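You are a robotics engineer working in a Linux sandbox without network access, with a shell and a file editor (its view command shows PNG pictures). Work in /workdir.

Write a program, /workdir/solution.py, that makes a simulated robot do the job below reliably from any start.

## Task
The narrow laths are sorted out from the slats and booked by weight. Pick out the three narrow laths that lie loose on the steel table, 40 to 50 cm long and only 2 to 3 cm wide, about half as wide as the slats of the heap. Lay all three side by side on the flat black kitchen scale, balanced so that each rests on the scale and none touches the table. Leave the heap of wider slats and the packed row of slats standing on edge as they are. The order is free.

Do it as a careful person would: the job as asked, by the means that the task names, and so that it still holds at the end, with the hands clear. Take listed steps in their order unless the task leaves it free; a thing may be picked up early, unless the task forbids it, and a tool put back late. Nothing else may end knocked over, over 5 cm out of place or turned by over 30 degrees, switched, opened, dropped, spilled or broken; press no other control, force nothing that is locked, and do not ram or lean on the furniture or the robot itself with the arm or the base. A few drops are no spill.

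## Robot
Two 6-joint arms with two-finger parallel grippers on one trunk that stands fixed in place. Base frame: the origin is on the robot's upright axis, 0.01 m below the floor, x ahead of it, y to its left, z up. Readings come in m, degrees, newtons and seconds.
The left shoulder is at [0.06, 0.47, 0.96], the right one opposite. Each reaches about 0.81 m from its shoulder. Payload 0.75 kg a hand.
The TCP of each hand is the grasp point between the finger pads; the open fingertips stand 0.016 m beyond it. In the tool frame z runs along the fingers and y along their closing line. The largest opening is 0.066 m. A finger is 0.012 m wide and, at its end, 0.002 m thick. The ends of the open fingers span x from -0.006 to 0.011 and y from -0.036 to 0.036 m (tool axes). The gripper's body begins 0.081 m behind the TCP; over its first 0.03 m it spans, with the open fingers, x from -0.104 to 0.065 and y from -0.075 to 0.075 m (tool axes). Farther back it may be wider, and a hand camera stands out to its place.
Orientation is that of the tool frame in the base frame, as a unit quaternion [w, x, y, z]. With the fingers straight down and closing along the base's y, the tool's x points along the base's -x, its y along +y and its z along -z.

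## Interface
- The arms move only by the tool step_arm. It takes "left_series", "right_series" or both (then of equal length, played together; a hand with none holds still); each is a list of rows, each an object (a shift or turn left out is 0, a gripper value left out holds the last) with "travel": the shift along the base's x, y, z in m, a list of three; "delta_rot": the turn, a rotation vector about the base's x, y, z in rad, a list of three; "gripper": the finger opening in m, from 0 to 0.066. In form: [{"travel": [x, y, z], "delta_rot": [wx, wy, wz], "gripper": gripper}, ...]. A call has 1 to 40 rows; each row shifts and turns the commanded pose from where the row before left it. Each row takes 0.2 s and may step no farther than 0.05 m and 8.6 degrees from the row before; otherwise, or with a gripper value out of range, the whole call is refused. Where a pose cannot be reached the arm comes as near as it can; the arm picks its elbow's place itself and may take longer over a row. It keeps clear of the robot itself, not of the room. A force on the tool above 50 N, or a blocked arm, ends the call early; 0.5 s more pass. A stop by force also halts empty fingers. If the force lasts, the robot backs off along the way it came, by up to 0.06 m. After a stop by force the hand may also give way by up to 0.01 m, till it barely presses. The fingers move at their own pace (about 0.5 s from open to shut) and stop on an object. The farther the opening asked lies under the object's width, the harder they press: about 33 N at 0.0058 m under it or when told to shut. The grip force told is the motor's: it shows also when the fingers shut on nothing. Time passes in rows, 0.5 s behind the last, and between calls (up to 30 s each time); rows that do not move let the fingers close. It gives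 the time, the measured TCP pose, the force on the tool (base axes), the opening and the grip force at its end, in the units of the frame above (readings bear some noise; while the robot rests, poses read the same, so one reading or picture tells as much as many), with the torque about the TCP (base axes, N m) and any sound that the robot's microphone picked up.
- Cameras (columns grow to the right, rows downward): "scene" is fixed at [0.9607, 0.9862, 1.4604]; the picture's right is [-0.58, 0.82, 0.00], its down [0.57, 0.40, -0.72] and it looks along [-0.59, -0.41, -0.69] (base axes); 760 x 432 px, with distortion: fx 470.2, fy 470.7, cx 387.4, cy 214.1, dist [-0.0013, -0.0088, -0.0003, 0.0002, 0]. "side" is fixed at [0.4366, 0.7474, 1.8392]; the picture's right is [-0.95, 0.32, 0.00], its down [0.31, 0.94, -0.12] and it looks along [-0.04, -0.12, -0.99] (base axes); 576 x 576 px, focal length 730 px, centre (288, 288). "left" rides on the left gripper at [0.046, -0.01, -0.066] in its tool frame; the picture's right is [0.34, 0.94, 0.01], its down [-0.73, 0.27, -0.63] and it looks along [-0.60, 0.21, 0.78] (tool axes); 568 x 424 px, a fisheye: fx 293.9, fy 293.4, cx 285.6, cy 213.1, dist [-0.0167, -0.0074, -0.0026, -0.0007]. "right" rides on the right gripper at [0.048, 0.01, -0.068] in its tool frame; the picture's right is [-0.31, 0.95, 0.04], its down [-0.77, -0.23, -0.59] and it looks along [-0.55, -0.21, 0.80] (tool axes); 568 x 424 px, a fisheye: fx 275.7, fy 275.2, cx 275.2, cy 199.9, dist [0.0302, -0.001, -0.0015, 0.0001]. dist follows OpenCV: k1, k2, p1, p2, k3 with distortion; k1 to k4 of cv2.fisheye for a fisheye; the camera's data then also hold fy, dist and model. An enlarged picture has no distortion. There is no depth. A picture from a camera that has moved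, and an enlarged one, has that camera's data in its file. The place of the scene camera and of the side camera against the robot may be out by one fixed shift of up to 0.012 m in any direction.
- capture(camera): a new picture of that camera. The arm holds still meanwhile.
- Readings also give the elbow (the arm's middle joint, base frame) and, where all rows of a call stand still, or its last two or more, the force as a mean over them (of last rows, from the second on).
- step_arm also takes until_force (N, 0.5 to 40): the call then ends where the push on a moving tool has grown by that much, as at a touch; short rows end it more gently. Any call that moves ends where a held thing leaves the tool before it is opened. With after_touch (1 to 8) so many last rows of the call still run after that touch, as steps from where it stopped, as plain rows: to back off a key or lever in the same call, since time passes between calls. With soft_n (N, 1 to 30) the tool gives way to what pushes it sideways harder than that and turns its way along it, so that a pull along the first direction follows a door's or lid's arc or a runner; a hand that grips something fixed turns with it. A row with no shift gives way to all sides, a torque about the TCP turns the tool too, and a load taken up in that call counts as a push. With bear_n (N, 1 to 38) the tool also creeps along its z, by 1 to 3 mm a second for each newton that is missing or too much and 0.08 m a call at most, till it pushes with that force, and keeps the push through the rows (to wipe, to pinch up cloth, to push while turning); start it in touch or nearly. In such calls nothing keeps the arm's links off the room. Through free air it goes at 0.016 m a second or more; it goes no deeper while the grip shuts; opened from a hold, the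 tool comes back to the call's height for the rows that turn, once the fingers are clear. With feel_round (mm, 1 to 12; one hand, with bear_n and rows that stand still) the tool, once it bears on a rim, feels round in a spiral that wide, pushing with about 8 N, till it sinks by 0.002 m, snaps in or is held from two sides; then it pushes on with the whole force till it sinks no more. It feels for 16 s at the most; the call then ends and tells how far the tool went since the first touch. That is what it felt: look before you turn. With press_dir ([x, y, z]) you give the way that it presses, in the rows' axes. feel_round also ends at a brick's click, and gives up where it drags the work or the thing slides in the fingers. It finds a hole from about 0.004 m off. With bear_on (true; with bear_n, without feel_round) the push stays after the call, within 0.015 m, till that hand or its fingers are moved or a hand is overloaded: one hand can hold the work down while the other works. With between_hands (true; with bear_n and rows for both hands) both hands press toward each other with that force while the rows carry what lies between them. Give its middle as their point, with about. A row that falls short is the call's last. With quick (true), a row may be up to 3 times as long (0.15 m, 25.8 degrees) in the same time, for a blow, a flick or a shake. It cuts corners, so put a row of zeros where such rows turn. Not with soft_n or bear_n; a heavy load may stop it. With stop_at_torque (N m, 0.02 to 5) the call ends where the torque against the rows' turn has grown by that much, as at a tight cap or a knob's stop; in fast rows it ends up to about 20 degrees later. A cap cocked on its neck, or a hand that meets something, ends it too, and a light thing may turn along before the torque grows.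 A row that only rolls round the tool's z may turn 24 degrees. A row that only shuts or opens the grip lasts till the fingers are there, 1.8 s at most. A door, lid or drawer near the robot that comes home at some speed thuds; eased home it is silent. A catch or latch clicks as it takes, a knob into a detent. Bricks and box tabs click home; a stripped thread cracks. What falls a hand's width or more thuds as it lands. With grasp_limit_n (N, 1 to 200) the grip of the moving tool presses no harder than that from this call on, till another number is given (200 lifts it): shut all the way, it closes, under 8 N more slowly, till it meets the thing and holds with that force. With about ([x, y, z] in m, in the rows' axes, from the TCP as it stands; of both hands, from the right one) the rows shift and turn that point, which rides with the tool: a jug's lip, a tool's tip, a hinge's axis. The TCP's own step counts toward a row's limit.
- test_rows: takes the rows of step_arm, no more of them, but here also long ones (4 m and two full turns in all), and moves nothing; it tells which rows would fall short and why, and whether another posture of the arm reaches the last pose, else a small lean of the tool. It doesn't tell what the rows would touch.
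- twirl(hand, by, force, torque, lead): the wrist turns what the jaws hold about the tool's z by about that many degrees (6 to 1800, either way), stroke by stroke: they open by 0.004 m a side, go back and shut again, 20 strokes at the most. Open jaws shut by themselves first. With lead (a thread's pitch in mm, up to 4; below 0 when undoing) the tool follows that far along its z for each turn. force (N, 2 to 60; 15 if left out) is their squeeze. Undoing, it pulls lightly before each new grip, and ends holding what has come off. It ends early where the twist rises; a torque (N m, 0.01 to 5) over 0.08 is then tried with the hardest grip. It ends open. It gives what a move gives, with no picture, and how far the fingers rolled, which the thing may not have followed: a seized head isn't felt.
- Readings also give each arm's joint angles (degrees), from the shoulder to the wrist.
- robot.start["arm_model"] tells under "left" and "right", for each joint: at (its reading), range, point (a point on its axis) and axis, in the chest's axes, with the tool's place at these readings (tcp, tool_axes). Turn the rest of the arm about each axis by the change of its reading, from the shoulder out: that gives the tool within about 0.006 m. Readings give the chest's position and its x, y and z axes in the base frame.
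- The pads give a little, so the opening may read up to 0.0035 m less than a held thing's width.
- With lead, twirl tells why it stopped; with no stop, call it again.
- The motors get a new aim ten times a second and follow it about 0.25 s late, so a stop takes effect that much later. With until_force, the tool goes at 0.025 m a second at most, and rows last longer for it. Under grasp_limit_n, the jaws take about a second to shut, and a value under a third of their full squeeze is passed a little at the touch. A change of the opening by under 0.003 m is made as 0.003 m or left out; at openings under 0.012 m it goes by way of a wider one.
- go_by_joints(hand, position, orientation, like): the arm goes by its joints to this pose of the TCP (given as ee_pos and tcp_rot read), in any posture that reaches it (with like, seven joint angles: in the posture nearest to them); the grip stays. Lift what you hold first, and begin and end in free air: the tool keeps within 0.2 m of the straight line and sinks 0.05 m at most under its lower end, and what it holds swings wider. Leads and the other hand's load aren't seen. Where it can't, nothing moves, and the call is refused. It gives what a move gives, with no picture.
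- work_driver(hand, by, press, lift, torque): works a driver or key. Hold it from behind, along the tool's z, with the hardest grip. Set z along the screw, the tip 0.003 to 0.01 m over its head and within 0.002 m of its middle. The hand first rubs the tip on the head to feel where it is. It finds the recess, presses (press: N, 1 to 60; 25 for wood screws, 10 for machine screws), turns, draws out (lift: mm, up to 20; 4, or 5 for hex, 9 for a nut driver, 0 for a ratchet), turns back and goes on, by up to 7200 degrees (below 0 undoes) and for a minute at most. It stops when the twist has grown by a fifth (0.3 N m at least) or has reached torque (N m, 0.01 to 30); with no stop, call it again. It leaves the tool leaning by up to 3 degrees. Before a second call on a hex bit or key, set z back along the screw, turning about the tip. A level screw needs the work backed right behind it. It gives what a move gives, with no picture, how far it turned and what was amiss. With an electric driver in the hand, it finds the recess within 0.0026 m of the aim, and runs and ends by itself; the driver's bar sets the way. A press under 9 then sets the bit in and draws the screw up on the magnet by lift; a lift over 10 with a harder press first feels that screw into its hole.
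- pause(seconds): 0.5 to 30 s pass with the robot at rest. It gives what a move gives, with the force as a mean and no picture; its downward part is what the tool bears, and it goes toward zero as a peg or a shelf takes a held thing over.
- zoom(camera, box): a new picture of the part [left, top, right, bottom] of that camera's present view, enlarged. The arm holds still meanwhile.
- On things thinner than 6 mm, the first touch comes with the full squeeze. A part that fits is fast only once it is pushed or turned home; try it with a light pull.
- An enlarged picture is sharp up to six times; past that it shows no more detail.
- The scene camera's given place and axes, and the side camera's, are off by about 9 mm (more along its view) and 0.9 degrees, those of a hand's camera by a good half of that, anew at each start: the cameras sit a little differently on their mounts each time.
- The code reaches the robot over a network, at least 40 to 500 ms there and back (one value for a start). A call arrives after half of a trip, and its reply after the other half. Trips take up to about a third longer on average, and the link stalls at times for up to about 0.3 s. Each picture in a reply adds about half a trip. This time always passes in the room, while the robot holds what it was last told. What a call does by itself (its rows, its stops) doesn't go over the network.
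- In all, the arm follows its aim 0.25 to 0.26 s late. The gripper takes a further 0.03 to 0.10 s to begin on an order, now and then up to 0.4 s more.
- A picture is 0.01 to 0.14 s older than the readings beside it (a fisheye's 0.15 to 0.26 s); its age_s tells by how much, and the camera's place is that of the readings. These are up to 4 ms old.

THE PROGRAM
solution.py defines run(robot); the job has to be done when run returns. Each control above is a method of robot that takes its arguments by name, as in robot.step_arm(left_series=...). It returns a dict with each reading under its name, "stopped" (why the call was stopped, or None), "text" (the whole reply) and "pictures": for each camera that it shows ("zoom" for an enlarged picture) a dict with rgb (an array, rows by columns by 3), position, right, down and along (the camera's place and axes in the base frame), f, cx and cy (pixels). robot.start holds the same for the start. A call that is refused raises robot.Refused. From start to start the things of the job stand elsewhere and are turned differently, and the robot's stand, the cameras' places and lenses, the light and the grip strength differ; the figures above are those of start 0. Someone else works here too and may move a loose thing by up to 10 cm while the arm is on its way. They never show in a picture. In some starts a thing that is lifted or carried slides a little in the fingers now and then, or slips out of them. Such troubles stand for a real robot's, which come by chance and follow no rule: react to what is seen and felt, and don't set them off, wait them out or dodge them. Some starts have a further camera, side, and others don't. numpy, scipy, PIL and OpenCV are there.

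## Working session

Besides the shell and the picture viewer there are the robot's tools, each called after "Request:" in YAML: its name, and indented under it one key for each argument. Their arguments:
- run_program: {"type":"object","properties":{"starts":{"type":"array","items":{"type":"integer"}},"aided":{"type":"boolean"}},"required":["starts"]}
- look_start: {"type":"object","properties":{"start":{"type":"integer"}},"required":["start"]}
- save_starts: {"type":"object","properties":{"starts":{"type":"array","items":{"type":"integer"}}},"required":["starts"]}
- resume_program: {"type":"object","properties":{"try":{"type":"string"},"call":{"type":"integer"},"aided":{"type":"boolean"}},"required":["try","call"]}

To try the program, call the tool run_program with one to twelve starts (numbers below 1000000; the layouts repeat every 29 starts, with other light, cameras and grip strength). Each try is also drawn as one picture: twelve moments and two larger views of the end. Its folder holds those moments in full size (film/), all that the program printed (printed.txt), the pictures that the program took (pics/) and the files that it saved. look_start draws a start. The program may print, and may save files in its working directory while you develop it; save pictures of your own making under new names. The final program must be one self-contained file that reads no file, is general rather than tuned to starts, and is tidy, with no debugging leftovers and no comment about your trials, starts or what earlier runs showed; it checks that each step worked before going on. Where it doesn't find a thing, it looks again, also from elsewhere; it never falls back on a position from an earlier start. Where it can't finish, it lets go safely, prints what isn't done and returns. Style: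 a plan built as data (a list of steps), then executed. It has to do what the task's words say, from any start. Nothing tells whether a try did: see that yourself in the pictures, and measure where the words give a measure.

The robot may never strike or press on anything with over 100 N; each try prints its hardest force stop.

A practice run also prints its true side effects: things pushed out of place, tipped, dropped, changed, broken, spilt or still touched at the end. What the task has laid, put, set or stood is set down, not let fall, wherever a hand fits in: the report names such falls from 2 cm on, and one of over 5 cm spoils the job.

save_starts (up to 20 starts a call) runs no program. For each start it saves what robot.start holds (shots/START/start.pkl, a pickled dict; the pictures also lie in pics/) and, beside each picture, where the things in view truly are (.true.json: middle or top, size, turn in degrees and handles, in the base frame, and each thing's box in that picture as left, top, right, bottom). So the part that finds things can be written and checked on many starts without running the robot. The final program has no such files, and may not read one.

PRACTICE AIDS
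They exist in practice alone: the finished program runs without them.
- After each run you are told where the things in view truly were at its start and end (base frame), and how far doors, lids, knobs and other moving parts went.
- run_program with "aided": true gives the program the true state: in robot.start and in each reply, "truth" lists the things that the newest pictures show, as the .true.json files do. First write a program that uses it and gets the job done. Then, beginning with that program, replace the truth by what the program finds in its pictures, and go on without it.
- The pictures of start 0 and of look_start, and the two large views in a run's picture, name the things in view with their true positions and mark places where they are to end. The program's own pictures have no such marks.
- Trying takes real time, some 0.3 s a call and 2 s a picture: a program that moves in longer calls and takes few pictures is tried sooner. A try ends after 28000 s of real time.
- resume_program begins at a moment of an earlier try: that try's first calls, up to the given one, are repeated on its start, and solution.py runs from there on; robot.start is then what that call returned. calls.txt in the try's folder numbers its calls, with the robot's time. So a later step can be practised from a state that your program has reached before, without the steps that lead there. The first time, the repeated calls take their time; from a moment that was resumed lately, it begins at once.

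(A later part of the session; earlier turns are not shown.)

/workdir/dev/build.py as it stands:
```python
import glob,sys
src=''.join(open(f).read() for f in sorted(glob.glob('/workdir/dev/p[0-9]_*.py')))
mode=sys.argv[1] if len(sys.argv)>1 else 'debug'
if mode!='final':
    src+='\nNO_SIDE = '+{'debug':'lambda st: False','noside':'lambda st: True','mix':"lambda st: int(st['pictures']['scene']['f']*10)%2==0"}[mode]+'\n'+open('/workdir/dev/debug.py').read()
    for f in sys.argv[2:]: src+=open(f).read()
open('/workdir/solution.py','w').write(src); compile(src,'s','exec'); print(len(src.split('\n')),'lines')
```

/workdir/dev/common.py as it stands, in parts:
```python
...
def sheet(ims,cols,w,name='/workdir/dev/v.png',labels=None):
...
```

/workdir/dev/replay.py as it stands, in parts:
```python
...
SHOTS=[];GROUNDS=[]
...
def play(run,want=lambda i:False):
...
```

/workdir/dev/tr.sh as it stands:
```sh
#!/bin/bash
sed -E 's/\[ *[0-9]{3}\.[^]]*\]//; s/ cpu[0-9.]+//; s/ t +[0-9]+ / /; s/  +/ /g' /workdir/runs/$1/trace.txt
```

```bash
cd /workdir/dev; cat > t17.py <<'E'
from replay import *
import io,contextlib
for run,W in (('007_start22',[258]),('007_start20',[92]),('007_start1',[147])):
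    o=io.StringIO()
    with contextlib.redirect_stdout(o): play(run,lambda i:any(abs(i-w)<=1 for w in W))
    print('\n'.join(l for l in o.getvalue().split('\n') if any('#%3d'%w in l for w in W)))
sheet([s[1] for s in SHOTS],3,568,labels=[s[0] for s in SHOTS])
E
python t17.py; bash tr.sh 007_start22 | tail -9;  bash tr.sh 007_start1 | tail -13
```

```text
release  #258 t  301 cpu0.6 F10 l r0.512 z126 w66.0 tab+3 C ( -60  -16  18   1.0) p-0.3 r-0.5 [496.8  27.3  17. ] TRUE ( -58  -15  19   1.0) tilt 0
lift     # 92 t  110 cpu0.8 F20 r r0.457 z 65 w28.1 tab-0 B ( -27 -114  45  -0.1) p-1.0 r 6.9 [402.8  27.5  21.7] TRUE ( -28 -119  23   0.0) tilt 10

carry #248 F25 l r0.506 z 70 w27.5 tab+3 C ( -57 -15 44 2.0) p-0.1 r-2.1 TRUE ( -56 -15 44 2.0) tilt 2
lower #250 F 8 l r0.499 z 45 w27.5 tab+3 C ( -57 -15 44 2.0) p-0.1 r-2.1 TRUE ( -58 -15 20 1.0) tilt 2
 GONE B [(0.26, 77), (0.36, 73), (0.51, 87)]
release #258 F10 l r0.512 z126 w66.0 tab+3 C ( -60 -16 18 1.0) p-0.3 r-0.5 TRUE ( -58 -15 19 1.0) tilt 0
survey #272 F21 tab+3
 A ( -17 66 19 -0.2) p-0.3 r 1.5 TRUE ( -16 65 19 0.0) tilt 0
 C ( -60 -17 18 1.1) p-0.3 r-0.6 TRUE ( -58 -15 19 1.0) tilt 0
 B ( -23 23 18 -1.4) p-0.2 r-0.2 TRUE ( -28 24 18 -1.0) tilt 0
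The three laths lie side by side on the scale.
release #125 F10 l r0.499 z120 w66.0 tab+1 C ( -61 -16 14 -0.5) p-1.2 r 0.5 TRUE ( -59 -14 18 -1.0) tilt 0
hover #132 F23 l r0.509 z109 w66.0 tab+1 A ( -30 145 1 -6.3) p-0.3 r-0.6 TRUE ( -33 146 -0 -6.0) tilt 0
straddle #137 F18 l r0.496 z 24 w45.0 tab+1 A ( -30 141 1 -6.5) p-0.3 r-1.1 TRUE ( -33 146 -0 -6.0) tilt 0
grip #138 F 8 l r0.496 z 24 w21.2 tab+1 A ( -30 141 1 -6.5) p-0.3 r-1.1 TRUE ( -33 145 -0 -6.0) tilt 0
lift #143 F11 l r0.502 z 62 w21.2 tab+1 A ( -34 143 38 -6.1) p 1.1 r-0.2 TRUE ( -32 144 34 -6.0) tilt 0
carry #148 F25 l r0.546 z 54 w21.2 tab+1 A ( -18 66 30 0.4) p-1.1 r 1.6 TRUE ( -9 69 32 0.0) tilt 1
lower #150 F27 l r0.554 z 41 w21.2 tab+1 A ( -18 66 30 0.4) p-1.1 r 1.6 TRUE ( 1 69 20 -1.0) tilt 1
release #158 F 9 l r0.568 z126 w66.0 tab+1 A ( -7 69 18 -0.6) p-0.1 r 0.9 TRUE ( 1 69 18 0.0) tilt 0
survey #172 F23 tab+3
 B ( -0 28 18 -1.8) p-0.0 r 0.8 TRUE ( 2 27 18 -1.0) tilt 0
 C ( -62 -14 15 -1.1) p-0.9 r 1.1 TRUE ( -59 -14 18 -1.0) tilt 0
 A ( 4 70 18 -0.8) p-0.3 r 1.3 TRUE ( 1 69 18 0.0) tilt 0
The three laths lie side by side on the scale.
```

View /workdir/dev/v.png

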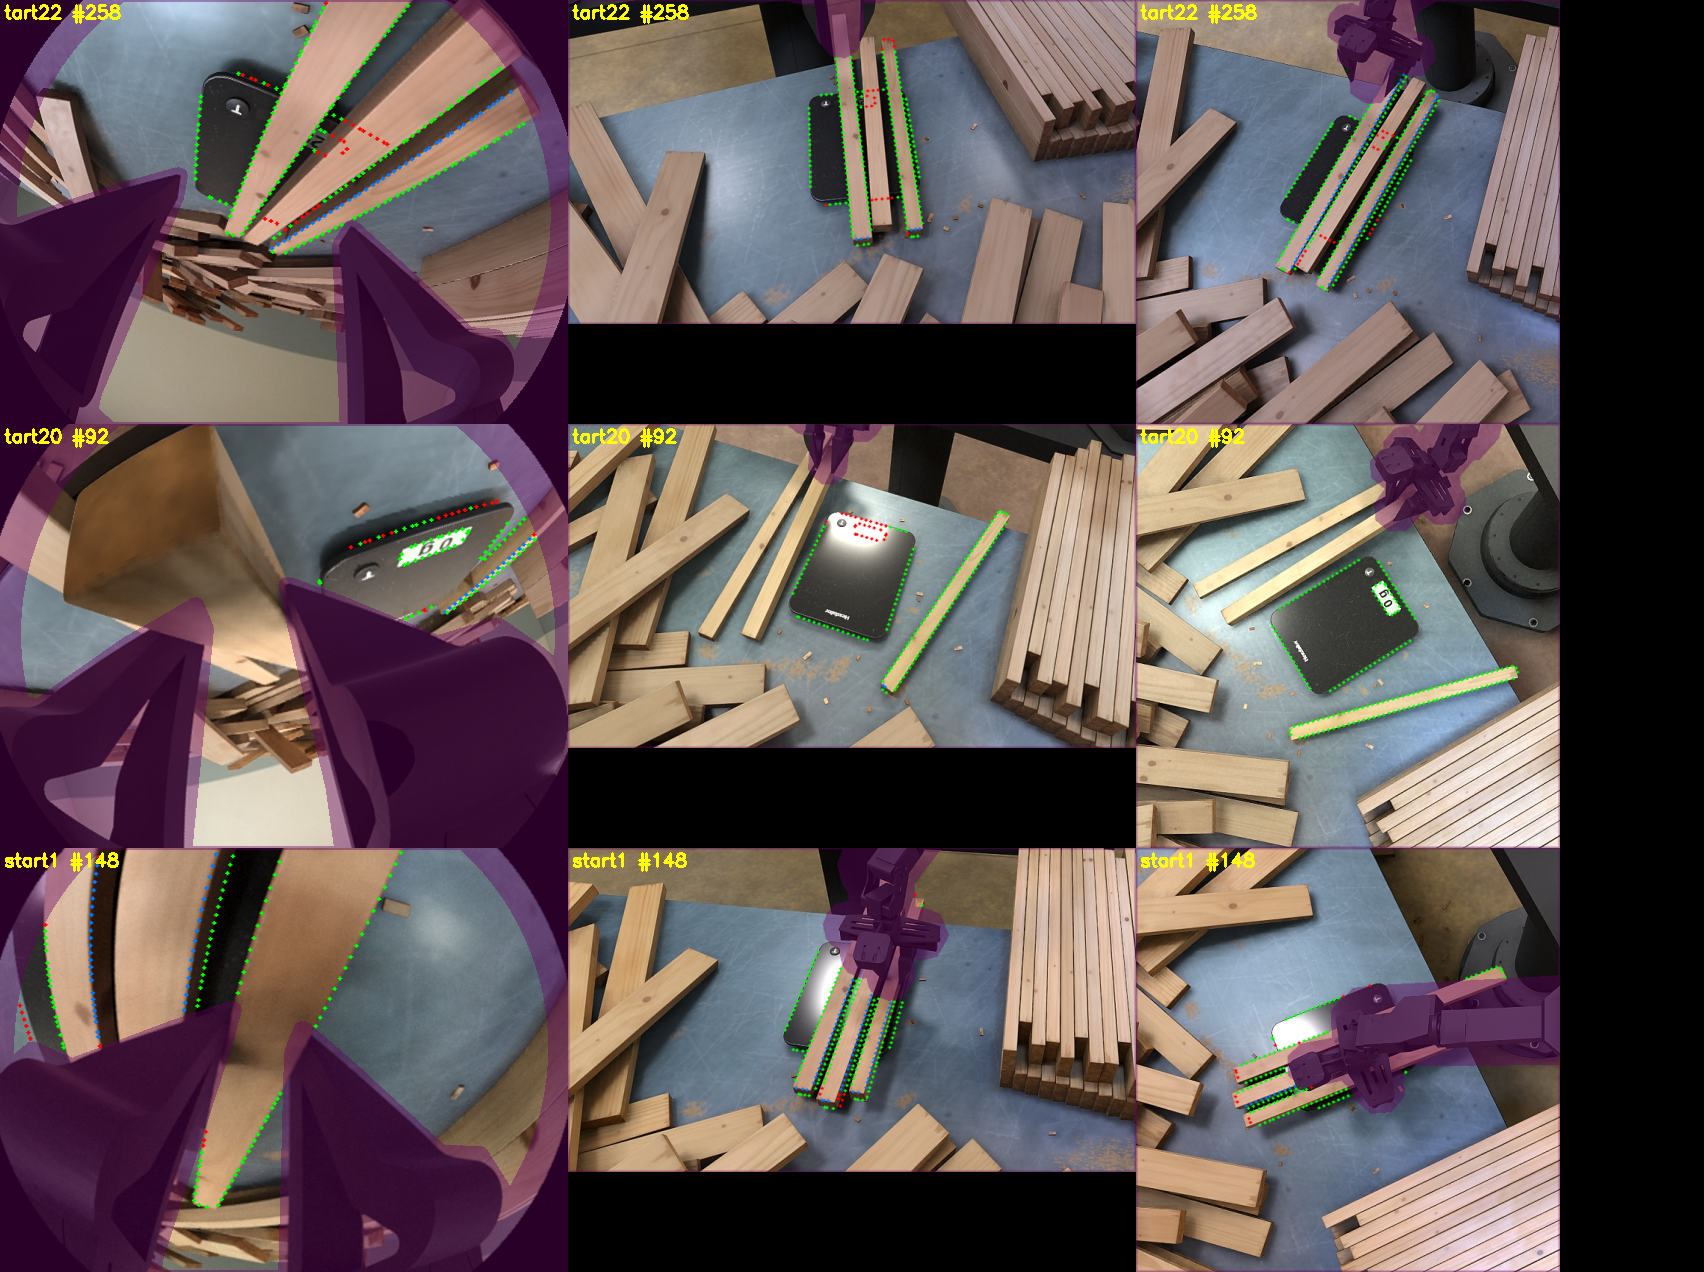

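```bash
cd /workdir/dev; wc -l p*.py debug.py build.py replay.py; cat p0_head.py p1_view.py p2_fit.py
```

```text
   91 p0_head.py
  127 p1_view.py
  344 p2_fit.py
  272 p3_find.py
  136 p4_kin.py
  171 p5_plan.py
  372 p6_job.py
   85 debug.py
    7 build.py
   49 replay.py
 1654 total
"""Lay the three narrow laths side by side on the kitchen scale."""
import itertools
from collections import namedtuple

import cv2
import numpy as np
from scipy.linalg import block_diag
from scipy.spatial.transform import Rotation

DEG = np.pi / 180
HANDS = ("left", "right")
UP = np.array([0.0, 0.0, 1.0])
FINGERS_DOWN = np.diag([-1.0, 1.0, -1.0])
BALL = np.array([np.array(p) / np.linalg.norm(p) for p in itertools.product((-1, 0, 1), repeat=3) if any(p)])

# The robot. Finger corners are in tool axes, with y counted from the inner face of the tip.
SHOULDER = {"left": np.array([0.06, 0.47, 0.96]), "right": np.array([0.06, -0.47, 0.96])}
UPPER_ARM, FOREARM, HAND_LENGTH = 0.306, 0.3, 0.2
EASY_REACH, FULL_REACH = 0.55, 0.572  # From the shoulder to the wrist.
WIDE_OPEN = 0.066
TIP_NEAR, TIP_FAR, TIP_BACK = (0.011, 0.0, 0.016), (0.001, 0.0, 0.016), (0.011, 0.0016, 0.016)
ROOT_NEAR, ROOT_FAR, ROOT_BACK = (0.0231, 0.0047, -0.0388), (-0.0215, 0.0055, -0.053), (0.0226, 0.0225, -0.0378)
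FINGER_BLADE = (TIP_NEAR, TIP_FAR, TIP_BACK, ROOT_NEAR, ROOT_FAR, ROOT_BACK)
FINGER_KNUCKLE = (ROOT_NEAR, ROOT_FAR, ROOT_BACK, (0.029, 0.025, -0.043), (0.030, 0.027, -0.054),
                  (0.030, 0.006, -0.053), (0.023, 0.026, -0.075), (0.023, 0.005, -0.075), (-0.02, 0.005, -0.075))

# First guesses only: all sizes and heights are measured from the pictures.
BENCH_HEIGHT = 0.78
SCALE_SIZE = (0.22, 0.17, 0.018)
LATH_SIZE = (0.45, 0.026, 0.020)
LATH_SMALLEST, LATH_LARGEST = (0.36, 0.013, 0.011), (0.55, 0.036, 0.035)
LATH_COUNT = 3
LATH_GAP = 0.015  # Just room for a finger between neighbours on the scale.


# ---------------------------------------------------------------- geometry

def turn(rotvec):
    return Rotation.from_rotvec(rotvec).as_matrix()


def rotvec_of(matrix):
    return Rotation.from_matrix(matrix).as_rotvec()


def attitude(yaw, pitch=0.0, roll=0.0):
    """Axes of a long thing: x along it, a positive pitch lowers its far end."""
    return Rotation.from_euler("ZYX", [yaw, pitch, roll]).as_matrix()


def tool_axes(yaw, pitch=0.0, roll=0.0):
    """Fingers down and closing across `yaw`; pitch points them ahead, roll to the left."""
    angles = np.stack(np.broadcast_arrays(yaw, roll, -pitch), axis=-1)
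    return Rotation.from_euler("ZXY", angles).as_matrix() @ FINGERS_DOWN


def half_turn(angle):
    """The angle of an undirected line, within +-90 degrees."""
    return (angle + np.pi / 2) % np.pi - np.pi / 2


def tool_pose(reading, hand):
    w, x, y, z = reading[hand + "_tcp_rot"]
    return np.array(reading[hand + "_ee_pos"]), Rotation.from_quat([x, y, z, w]).as_matrix()


def sample(image, pixels, outside=0.0):
    """Bilinear lookup at an array of (column, row) pairs."""
    grid = pixels.reshape(len(pixels), -1, 2).astype(np.float32)
    values = cv2.remap(image, grid, None, cv2.INTER_LINEAR, borderValue=(outside,) * 4)
    return values.reshape(pixels.shape[:-1] + image.shape[2:])


def line_samples(a, b, count):
    """Points spread over the segment from a to b, and its direction at each."""
    a, b = np.asarray(a, float), np.asarray(b, float)
    points = a + ((np.arange(count) + 0.5) / count)[:, None] * (b - a)
    return points, np.tile((b - a) / np.linalg.norm(b - a), (count, 1))


class Estimate:
    """Numbers to be fitted, with a Gaussian prior round `mean`."""

    def __init__(self, value, sigma):
        self.value = np.array(value, float)
        self.trust(sigma)

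    def trust(self, sigma):
        self.mean = self.value.copy()
        self.sigma = np.broadcast_to(np.array(sigma, float), self.value.shape).copy()


# ---------------------------------------------------------------- pictures

class View:
    """A picture with its camera. `error` shifts and turns the camera about `pivot`."""

    def __init__(self, picture, error, pivot=None):
        self.picture, self.error = picture, error
        self.given_place = np.array(picture["position"], float)
        self.given_axes = np.array([picture["right"], picture["down"], picture["along"]], float).T
        self.pivot = self.given_place if pivot is None else pivot
        rgb = cv2.GaussianBlur(np.asarray(picture["rgb"], np.float32), (0, 0), 0.7)
        red, blue = rgb[..., 0], rgb[..., 2]
        # Warmth tells wood (above 0) from the scale (0) and the steel (below 0).
        self.tones = np.dstack([(red - blue) / (red + blue + 20), np.log(rgb.mean(axis=2) + 10)])
        self.rgb = rgb
        self.usable = np.zeros(red.shape, np.float32)
        self.usable[2:-2, 2:-2] = 1

    def mounted_place(self):
        return self.given_place

    def known_error(self):
        return np.zeros(6)

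    def whole_error(self):
        return self.known_error() + self.error.value

    def place(self):
        error = self.whole_error()
        return self.pivot + error[:3] + turn(error[3:]) @ (self.mounted_place() - self.pivot)

    def project(self, points, errors=None):
        """Pixels of base-frame points; with `errors`, one set for each trial error."""
        error = self.known_error() + (self.error.value if errors is None else errors)
        shift = error[:3] if errors is None else error[:, None, :3]
        local = (points - self.pivot - shift) @ turn(error[..., 3:])
        return self.lens((local + self.pivot - self.mounted_place()) @ self.given_axes)

    def lens(self, local):
        x, y, z = local[..., 0], local[..., 1], local[..., 2]
        picture = self.picture
        if picture.get("model") == "fisheye":
            k = picture["dist"]
            radius = np.hypot(x, y) + 1e-9
            angle = np.minimum(np.arctan2(radius, z), 1.4)
            a2 = angle * angle
            gain = angle * (1 + a2 * (k[0] + a2 * (k[1] + a2 * (k[2] + a2 * k[3])))) / radius
            gain = np.where(angle < 1.4, gain, 3 / radius)
            x, y = x * gain, y * gain
        else:
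            depth = np.maximum(z, 1e-3)
            x, y = np.clip(x / depth, -1.5, 1.5), np.clip(y / depth, -1.5, 1.5)
            if picture.get("dist") is not None:
                k1, k2, p1, p2, k3 = picture["dist"]
                r2 = x * x + y * y
                gain = 1 + r2 * (k1 + r2 * (k2 + r2 * k3))
                x, y = (x * gain + 2 * p1 * x * y + p2 * (r2 + 2 * x * x),
                        y * gain + 2 * p2 * x * y + p1 * (r2 + 2 * y * y))
        return np.stack([picture["cx"] + picture["f"] * x,
                         picture["cy"] + picture.get("fy", picture["f"]) * y], axis=-1)

    def blank(self, points, margin=0):
        """Leave out of use whatever the convex hull of the points covers."""
        hull = cv2.convexHull(np.round(self.project(points)).astype(np.int32))
        cv2.fillConvexPoly(self.usable, hull, 0)
        if margin:
            cv2.polylines(self.usable, [hull], True, 0, 2 * margin)

    def blank_arm(self, reading, hand):
        tcp, axes = tool_pose(reading, hand)
        elbow, wrist = np.array(reading[hand + "_elbow"]), tcp - HAND_LENGTH * axes[:, 2]
        ahead = self.given_axes[:, 2]
        for a, b, radius in ((SHOULDER[hand], elbow, 0.05), (elbow, wrist, 0.06),
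                             (wrist, tcp + axes @ (0, 0, -0.09), 0.05),
                             (tcp + axes @ (0, -0.06, -0.09), tcp + axes @ (0, 0.06, -0.09), 0.04),
                             (tcp + axes @ (0.05, 0, -0.08), tcp + axes @ (-0.09, 0, -0.11), 0.035),
                             (tcp + axes @ (0, 0, -0.06), tcp, 0.04)):
            if min((a - self.given_place) @ ahead, (b - self.given_place) @ ahead) > 2 * radius:
                self.blank(np.vstack([a + radius * BALL, b + radius * BALL]))

    def sees(self, points):
        return sample(self.usable, self.project(points)) > 0.99

    def slopes(self, points, gradients):
        """How pixel offsets with these gradients depend on the camera's estimates."""
        lever = points - self.pivot - self.whole_error()[:3]
        return [(self.error, -np.hstack([gradients, np.cross(lever, gradients)]))]


class HandView(View):
    """A hand camera's picture. The arm's joint offsets explain most of how far the tool
    truly is from its reading; `error` is the rest."""

    def __init__(self, picture, reading, arm):
        tcp, self.read_axes = tool_pose(reading, arm.hand)
        super().__init__(picture, Estimate(np.zeros(6), [0.002] * 3 + [0.6 * DEG] * 3), tcp)
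        self.arm, self.reading, self.opening = arm, reading, reading[arm.hand + "_width"]
        self.jacobian = arm.forward(arm.angles(reading))[2]
        rows, columns = np.indices(self.usable.shape)
        self.usable[np.hypot(columns - picture["cx"], rows - picture["cy"]) > 0.47 * self.usable.shape[1]] = 0

    def mounted_place(self):
        return self.given_place + self.read_axes @ self.arm.mount.value

    def known_error(self):
        return self.jacobian @ self.arm.offsets.value

    def tool(self):
        """The true pose of the tool."""
        error = self.whole_error()
        return self.pivot + error[:3], turn(error[3:]) @ self.read_axes

    def slopes(self, points, gradients):
        (_, slope), = super().slopes(points, gradients)
        return [(self.error, slope), (self.arm.offsets, slope @ self.jacobian)]

    def on_finger(self, points, side):
        tcp, axes = self.tool()
        return tcp + ((np.asarray(points) + (0, self.opening / 2, 0)) * (1, side, 1)) @ axes.T

    def blank_robot(self):
        for side, part in itertools.product((-1, 1), (FINGER_BLADE, FINGER_KNUCKLE)):
            ends = np.array(list(itertools.combinations(part, 2)))
            self.blank(self.on_finger(np.vstack([part, ends.mean(axis=1)]), side), margin=6)
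        self.blank_arm(self.reading, HANDS[1 - HANDS.index(self.arm.hand)])


# ---------------------------------------------------------------- models of the things

WOOD_EDGE, WOOD_CREASE, SCALE_EDGE, DISPLAY_EDGE, FINGER_EDGE = range(5)


def woodiness(tones):
    return np.clip(np.maximum(tones[..., 0] / 0.06, (tones[..., 1] - 5.2) / 0.2), 0, 1)


def edge_strength(kinds, inside, outside):
    """How well the tones on the two sides of an edge suit its kind; about 1 for a clear edge."""
    warmer, lighter = inside[..., 0] - outside[..., 0], inside[..., 1] - outside[..., 1]

    def of_kind(kind):
        if kind == FINGER_EDGE:
            return np.clip(-lighter / 0.7, 0, 1.3)
        if kind in (SCALE_EDGE, DISPLAY_EDGE):
            neutral = np.clip((0.2 - inside[..., 0]) / 0.08, 0, 1)
            if kind == DISPLAY_EDGE:
                return neutral * np.clip(lighter / 0.7, 0, 1.3)
            return neutral * (np.clip(warmer / 0.14, -0.1, 0.7) + np.clip(-lighter / 0.7, 0, 1))
        wooden = woodiness(inside)
        if kind == WOOD_EDGE:
            return wooden * (np.clip(warmer / 0.16, -0.15, 1.3) + np.clip(lighter / 0.7, 0, 0.7))
        return wooden * np.clip(outside[..., 0] / 0.08, 0, 1) * np.clip(np.maximum(lighter, -lighter / 2) / 0.3, 0, 1.3)

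    return sum((kinds == kind) * of_kind(kind) for kind in np.unique(kinds))


class Outline:
    """Samples on the edges that a view should show of one thing."""

    def __init__(self, view, thing, points, tangents, away, kinds):
        self.view, self.thing = view, thing
        rays = points - view.place()
        outward = np.cross(tangents, rays)
        outward *= (np.sign(np.sum(outward * away, axis=1)) / np.linalg.norm(outward, axis=1))[:, None]
        self.points, self.tangents, self.outward, self.kinds = points, tangents, outward, kinds
        self.pixel_size = np.linalg.norm(rays, axis=1) / view.picture["f"]

    def keep(self, chosen):
        for name in ("points", "tangents", "outward", "kinds", "pixel_size"):
            setattr(self, name, getattr(self, name)[chosen])
        return self

    def thin_out(self, spacing=7.0):
        steps = np.linalg.norm(np.diff(self.view.project(self.points), axis=0), axis=1)
        way = np.concatenate([[0], np.cumsum(np.minimum(steps, spacing))])
        return self.keep(np.diff(np.floor(way / spacing + 1e-6), prepend=-1) > 0)

    def search(self, reach):
        """Find the pictured edge near each sample, up to `reach` pixels or millimetres off."""
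        view = self.view
        pixels = view.project(self.points)
        along = view.project(self.points + 1e-4 * self.tangents) - pixels
        along /= np.linalg.norm(along, axis=1, keepdims=True) + 1e-12
        normals = along[:, ::-1] * (1, -1)
        normals *= np.sign(np.sum(normals * (view.project(self.points + 1e-4 * self.outward) - pixels), axis=1))[:, None]
        self.gradients = np.stack([np.sum(normals * (view.project(self.points + step) - pixels), axis=1) / 1e-4
                                   for step in 1e-4 * np.eye(3)], axis=1)
        reaches = reach * np.clip(0.0007 / self.pixel_size, 1, 2.5)
        span = int(reaches.max()) + 4
        offsets = np.arange(-span, span + 1.0)
        strips = (pixels[:, None, None] + offsets[None, :, None, None] * normals[:, None, None]
                  + np.array([-2, 0, 2])[None, None, :, None] * along[:, None, None])
        tones, rgb = sample(view.tones, strips).mean(axis=2), sample(view.rgb, strips).mean(axis=2)
        usable = sample(view.usable, strips[:, :, 1]) > 0.99
        strength = edge_strength(self.kinds[:, None], tones[:, :-4], tones[:, 4:]) * usable[:, :-4] * usable[:, 4:]
        offsets = offsets[2:-2]
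        change = rgb[:, 3:-1] - rgb[:, 1:-3]
        change = np.hypot(change.mean(axis=2), 1.5 * (change[..., 0] - change[..., 2]))
        peaks = np.zeros(change.shape, bool)
        peaks[:, 1:-1] = (change[:, 1:-1] >= change[:, :-2]) & (change[:, 1:-1] > change[:, 2:])
        distance = np.abs(offsets) / reaches[:, None]
        merit = strength * peaks * (distance <= 1) * (1 - 0.5 * distance)
        best, index = np.clip(np.argmax(merit, axis=1), 1, len(offsets) - 2), np.arange(len(pixels))
        before, at, after = (change[index, best + k] for k in (-1, 0, 1))
        self.offsets = offsets[best] + np.clip((after - before) / (2 * (2 * at - before - after) + 1e-6), -0.5, 0.5)
        self.strengths = np.where(merit[index, best] > 0.15, np.minimum(strength[index, best], 1), 0)
        self.reaches = reaches
        return self


class Block(Estimate):
    """A box over the table: x, y and height of its underside's middle, yaw, pitch, roll, size."""

    def __init__(self, table, pose, size, sigma):
        super().__init__([*pose, *size], sigma)
        self.table = table

    @property
    def foot(self):
        return self.value[:3] + self.table.value[0] * UP

    @property
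    def yaw(self):
        return self.value[3]

    @property
    def axes(self):
        return attitude(*self.value[3:6])

    @property
    def size(self):
        return self.value[6:]

    def set_pose(self, foot, axes):
        self.value[:6] = self.mean[:6] = *(foot - self.table.value[0] * UP), *Rotation.from_matrix(axes).as_euler("ZYX")

    def at(self, local):
        """Base-frame points from coordinates in units of the size (z from 0 to 1)."""
        return self.foot + (np.asarray(local) * self.size) @ self.axes.T

    def distance(self, points):
        """How far points lie outside the footprint, seen from above; below 0 inside."""
        beyond = np.abs((points - self.foot) @ attitude(self.yaw))[..., :2] - self.size[:2] / 2
        return np.linalg.norm(np.maximum(beyond, 0), axis=-1) + np.minimum(beyond.max(axis=-1), 0)

    def spine(self, count=81):
        """Points along the middle of the underside."""
        return self.at(np.linspace((-0.5, 0, 0), (0.5, 0, 0), count))

    def crossing(self, eye, points, margin):
        """Where the ray from the eye to each point enters the box (1 is the point, inf a miss)."""
        start = (eye - self.at((0, 0, 0.5))) @ self.axes
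        rays = (points - eye) @ self.axes + 1e-12
        half = self.size / 2 + np.reshape(margin, (-1, 1))
        a, b = (-half - start) / rays, (half - start) / rays
        enter, leave = np.minimum(a, b).max(axis=1), np.maximum(a, b).min(axis=1)
        return np.where((enter < leave) & (leave > 0), enter, np.inf)

    def slopes(self, view, points, gradients):
        axes, lever = self.axes, points - self.foot
        hinges = np.array([UP, attitude(self.yaw)[:, 1], axes[:, 0]]).T
        own = np.hstack([gradients, np.cross(lever, gradients) @ hinges, (gradients @ axes) * (lever @ axes) / self.size])
        return [(self, own), (self.table, gradients[:, 2:])] + view.slopes(points, gradients)

    def sides(self, eye):
        """For each upright face: its direction, its middle, and whether the eye sees it."""
        local = (eye - self.foot) @ self.axes / self.size
        for normal in np.array([(0, 1, 0), (0, -1, 0), (1, 0, 0), (-1, 0, 0)]):
            yield np.abs(normal[[1, 0, 2]]), normal / 2, local @ normal > 0.5

    def outline_from(self, view, edges):
        parts = []
        for a, b, away, kind in edges:
            a, b = self.at(a), self.at(b)
            points, tangents = line_samples(a, b, max(3, int(np.linalg.norm(b - a) / 0.003)))
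            parts.append((points, tangents, np.tile(self.axes @ away, (len(points), 1)), np.full(len(points), kind)))
        return Outline(view, self, *map(np.concatenate, zip(*parts))).thin_out()


class Lath(Block):
    FIRST_SIGHT = (0.02, 0.02, 0.008, 4 * DEG, 2 * DEG, 1 * DEG, 0.03, 0.005, 0.003)
    AT_REST = (0.02, 0.02, 0.001, 4 * DEG, 0.4 * DEG, 1 * DEG, 0.03, 0.005, 0.004)

    def outline(self, view, things):
        edges = []
        for along, middle, facing in self.sides(view.place()):
            a, b = middle - along * (0.49 if along[0] else 0.35), middle + along * (0.49 if along[0] else 0.35)
            if facing:
                edges += [(a, b, 2 * middle - UP, WOOD_EDGE), (a + UP, b + UP, 2 * middle - UP, WOOD_CREASE)]
            else:
                edges.append((a + UP, b + UP, 2 * middle + UP, WOOD_EDGE))
        outline = self.outline_from(view, edges)
        crease = outline.kinds == WOOD_CREASE
        face_width = np.abs(outline.outward @ self.axes[:, 2]) * self.size[2] / outline.pixel_size
        clear = view.sees(outline.points) & (~crease | (face_width > 4))
        for other in things:
            if other is not self:
                crossing = other.crossing(view.place(), outline.points, 2 * outline.pixel_size)
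                clear &= np.where(crease | isinstance(other, Scale), crossing > 0.97, np.isinf(crossing))
        return outline.keep(clear)


class Scale(Block):
    """Its x runs from the display to the far end. The places below are in units of its size."""
    DISPLAY = (-0.447, -0.335, -0.176, 0.176)
    BUTTON, BUTTON_RADIUS = (-0.39, -0.325, 1.0), 0.01
    PLATE_UNDERSIDE = 0.58
    FIRST_SIGHT = (0.03, 0.03, 1e-5, 5 * DEG, 1e-5, 1e-5, 0.004, 0.003, 0.0006)

    @property
    def heading(self):
        """The yaw of its long axis, taken away from the robot."""
        return half_turn(self.yaw)

    def pose_of(self, spot):
        """x, y, height and yaw of a spot given as along, across, height and yaw on the scale."""
        return np.array([*(self.value[:3] + attitude(self.heading) @ spot[:3]), self.heading + spot[3]])

    def spot_of(self, block):
        return np.array([*((block.value[:3] - self.value[:3]) @ attitude(self.heading)), half_turn(block.yaw - self.yaw)])

    def outline(self, view, things):
        edges = []
        for along, middle, facing in self.sides(view.place()):
            rim = middle + (self.PLATE_UNDERSIDE if facing else 1) * UP
            edges.append((rim - 0.38 * along, rim + 0.38 * along, 2 * middle + (-UP if facing else UP), SCALE_EDGE))
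        x0, x1, y0, y1 = self.DISPLAY
        edges += [((x, 0.85 * y0, 1), (x, 0.85 * y1, 1), (s, 0, 0), DISPLAY_EDGE) for x, s in ((x0, -1), (x1, 1))]
        edges += [((x0 + 0.02, y, 1), (x1 - 0.02, y, 1), (0, s, 0), DISPLAY_EDGE) for y, s in ((y0, -1), (y1, 1))]
        outline = self.outline_from(view, edges)
        clear = view.sees(outline.points)
        for other in things:
            if other is not self:
                clear &= np.isinf(other.crossing(view.place(), outline.points, 3 * outline.pixel_size))
        return outline.keep(clear)


class Fingers:
    """The fingers of the hand that took the picture; they tell where its camera sits."""

    @staticmethod
    def outline(view, things):
        parts = []
        for side in (-1, 1):
            middle = view.on_finger(np.mean(FINGER_BLADE, axis=0), side)
            for a, b in ((TIP_NEAR, TIP_FAR), (TIP_FAR, ROOT_FAR), (TIP_BACK, ROOT_BACK)):
                points, tangents = (part[2:-2] for part in line_samples(*view.on_finger([a, b], side), 20))
                parts.append((points, tangents, points - middle, np.full(len(points), FINGER_EDGE)))
        outline = Outline(view, Fingers, *map(np.concatenate, zip(*parts)))
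        return outline.keep(view.sees(outline.points))

    @staticmethod
    def slopes(view, points, gradients):
        return [(view.arm.mount, -gradients @ view.tool()[1])]


# ---------------------------------------------------------------- fitting models to pictures

def outlines_of(views, things, chosen=None):
    found = (thing.outline(view, things) for view in views for thing in (things if chosen is None else chosen))
    return [outline for outline in found if len(outline.points) >= 3]


def slices_of(estimates):
    ends = np.cumsum([len(estimate.value) for estimate in estimates])
    return {estimate: slice(end - len(estimate.value), end) for estimate, end in zip(estimates, ends)}


def fit(views, things, free, reaches=(6, 4, 3, 2.5), chosen=None, covariance=None):
    """Adjust the free estimates till the things' outlines lie on the pictured edges.
    Gives their covariance afterwards."""
    columns = slices_of(free)
    if covariance is None:
        covariance = np.diag(np.concatenate([estimate.sigma for estimate in free]) ** 2)
    root, unit = np.linalg.cholesky(covariance), np.eye(len(covariance))
    information = unit
    for reach in reaches:
        rows, offsets, weights, limits = [], [], [], []
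        for outline in outlines_of(views, things, chosen):
            outline.search(reach)
            block = np.zeros((len(outline.points), len(unit)))
            for estimate, slope in outline.thing.slopes(outline.view, outline.points, outline.gradients):
                if estimate in columns:
                    block[:, columns[estimate]] += slope
            rows.append(block @ root)
            offsets.append(outline.offsets)
            weights.append(outline.strengths / (1.2 ** 2 + (0.0008 / outline.pixel_size) ** 2))
            limits.append(0.4 * outline.reaches)
        if not rows:
            break
        rows, offsets, weights, limits = map(np.concatenate, (rows, offsets, weights, limits))
        pull = np.linalg.solve(root, np.concatenate([estimate.mean - estimate.value for estimate in free]))
        step = np.zeros(len(unit))
        for widening in (3, 1.5, 1, 1):
            robust = weights / (1 + ((offsets - rows @ step) / (widening * limits)) ** 2) ** 2
            information = (rows.T * robust) @ rows + unit
            step = np.linalg.solve(information, rows.T @ (robust * offsets) + pull)
        for estimate in free:
            estimate.value += (root @ step)[columns[estimate]]
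    return root @ np.linalg.solve(information, root.T)


def support(views, things, thing):
    """The share of a thing's visible outline that the pictures confirm, and its sample count."""
    hits = [(outline.search(2.5).strengths > 0.35)[np.isin(outline.kinds, (WOOD_EDGE, SCALE_EDGE, FINGER_EDGE))]
            for outline in outlines_of(views, things, [thing])]
    hits = np.concatenate(hits) if hits else np.zeros(0)
    return (hits.mean() if len(hits) else 0.0), len(hits)


def best_trial(score, start, sigma, count=2500):
    """Random search, narrowing round the best trials; `score` rates many trials at a given coarseness."""
    rng = np.random.default_rng(0)
    best = np.array([start])
    for spread, number, coarseness in ((1.0, count, 1.0), (0.3, count // 2, 0.8), (0.12, 500, 0.5), (0.05, 300, 0.35)):
        trials = best[rng.integers(len(best), size=number)] + spread * sigma * rng.standard_normal((number, len(sigma)))
        trials = np.vstack([best, trials])
        merit = score(trials, coarseness) - 0.004 * np.sum(((trials - start) / sigma) ** 2, axis=1)
        best = trials[np.argsort(-merit)[:max(5, number // 80)]]
    return best[0]


def contrast_probe(outlines, limit=50):
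    """A few samples of each outline: points, outward steps, kinds."""
    parts = []
    for outline in outlines:
        some = np.flatnonzero(np.isin(outline.kinds, (WOOD_EDGE, SCALE_EDGE, FINGER_EDGE)))
        some = some[np.unique(np.linspace(0, len(some) - 1, limit).astype(int))] if len(some) else some
        depth = np.array([0.008, 0, 0.014, 0, 0.003])[outline.kinds[some]]
        parts.append((outline.points[some], outline.outward[some] * depth[:, None], outline.kinds[some]))
    return tuple(map(np.concatenate, zip(*parts)))


def contrast(view, kinds, inner, outer):
    """Mean edge strength for each trial; samples out of sight count as doubtful."""
    usable = sample(view.usable, inner) * sample(view.usable, outer)
    strength = np.minimum(edge_strength(kinds, sample(view.tones, inner), sample(view.tones, outer)), 1.2)
    return np.mean(usable * strength + 0.3 * (1 - usable), axis=1)


def register(view, things, sigma):
    """Search widely for the camera's error that lays the known things on the picture."""
    outlines = outlines_of([view], things)
    if not outlines:
        return
    points, steps, kinds = contrast_probe(outlines)

    def score(errors, coarseness):
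        return contrast(view, kinds, view.project(points - coarseness * steps, errors),
                        view.project(points + coarseness * steps, errors))

    if len(points):
        view.error.value = best_trial(score, view.error.mean, np.array(sigma))


def find_mount(views):
    """Measure where a hand's camera sits, from the outline of its own fingers."""
    mount = views[0].arm.mount
    probes = [contrast_probe([Fingers.outline(view, [])], 96) for view in views]

    def score(shifts, coarseness):
        total = 0
        for view, (points, steps, kinds) in zip(views, probes):
            moved = points - ((shifts - mount.value) @ view.tool()[1].T)[:, None]
            total += contrast(view, kinds, view.project(moved - coarseness * steps), view.project(moved + coarseness * steps))
        return total / len(views)

    mount.value = best_trial(score, mount.mean, mount.sigma, 1000)
    fit(views, [Fingers], [mount], (3, 2, 1.5))
```

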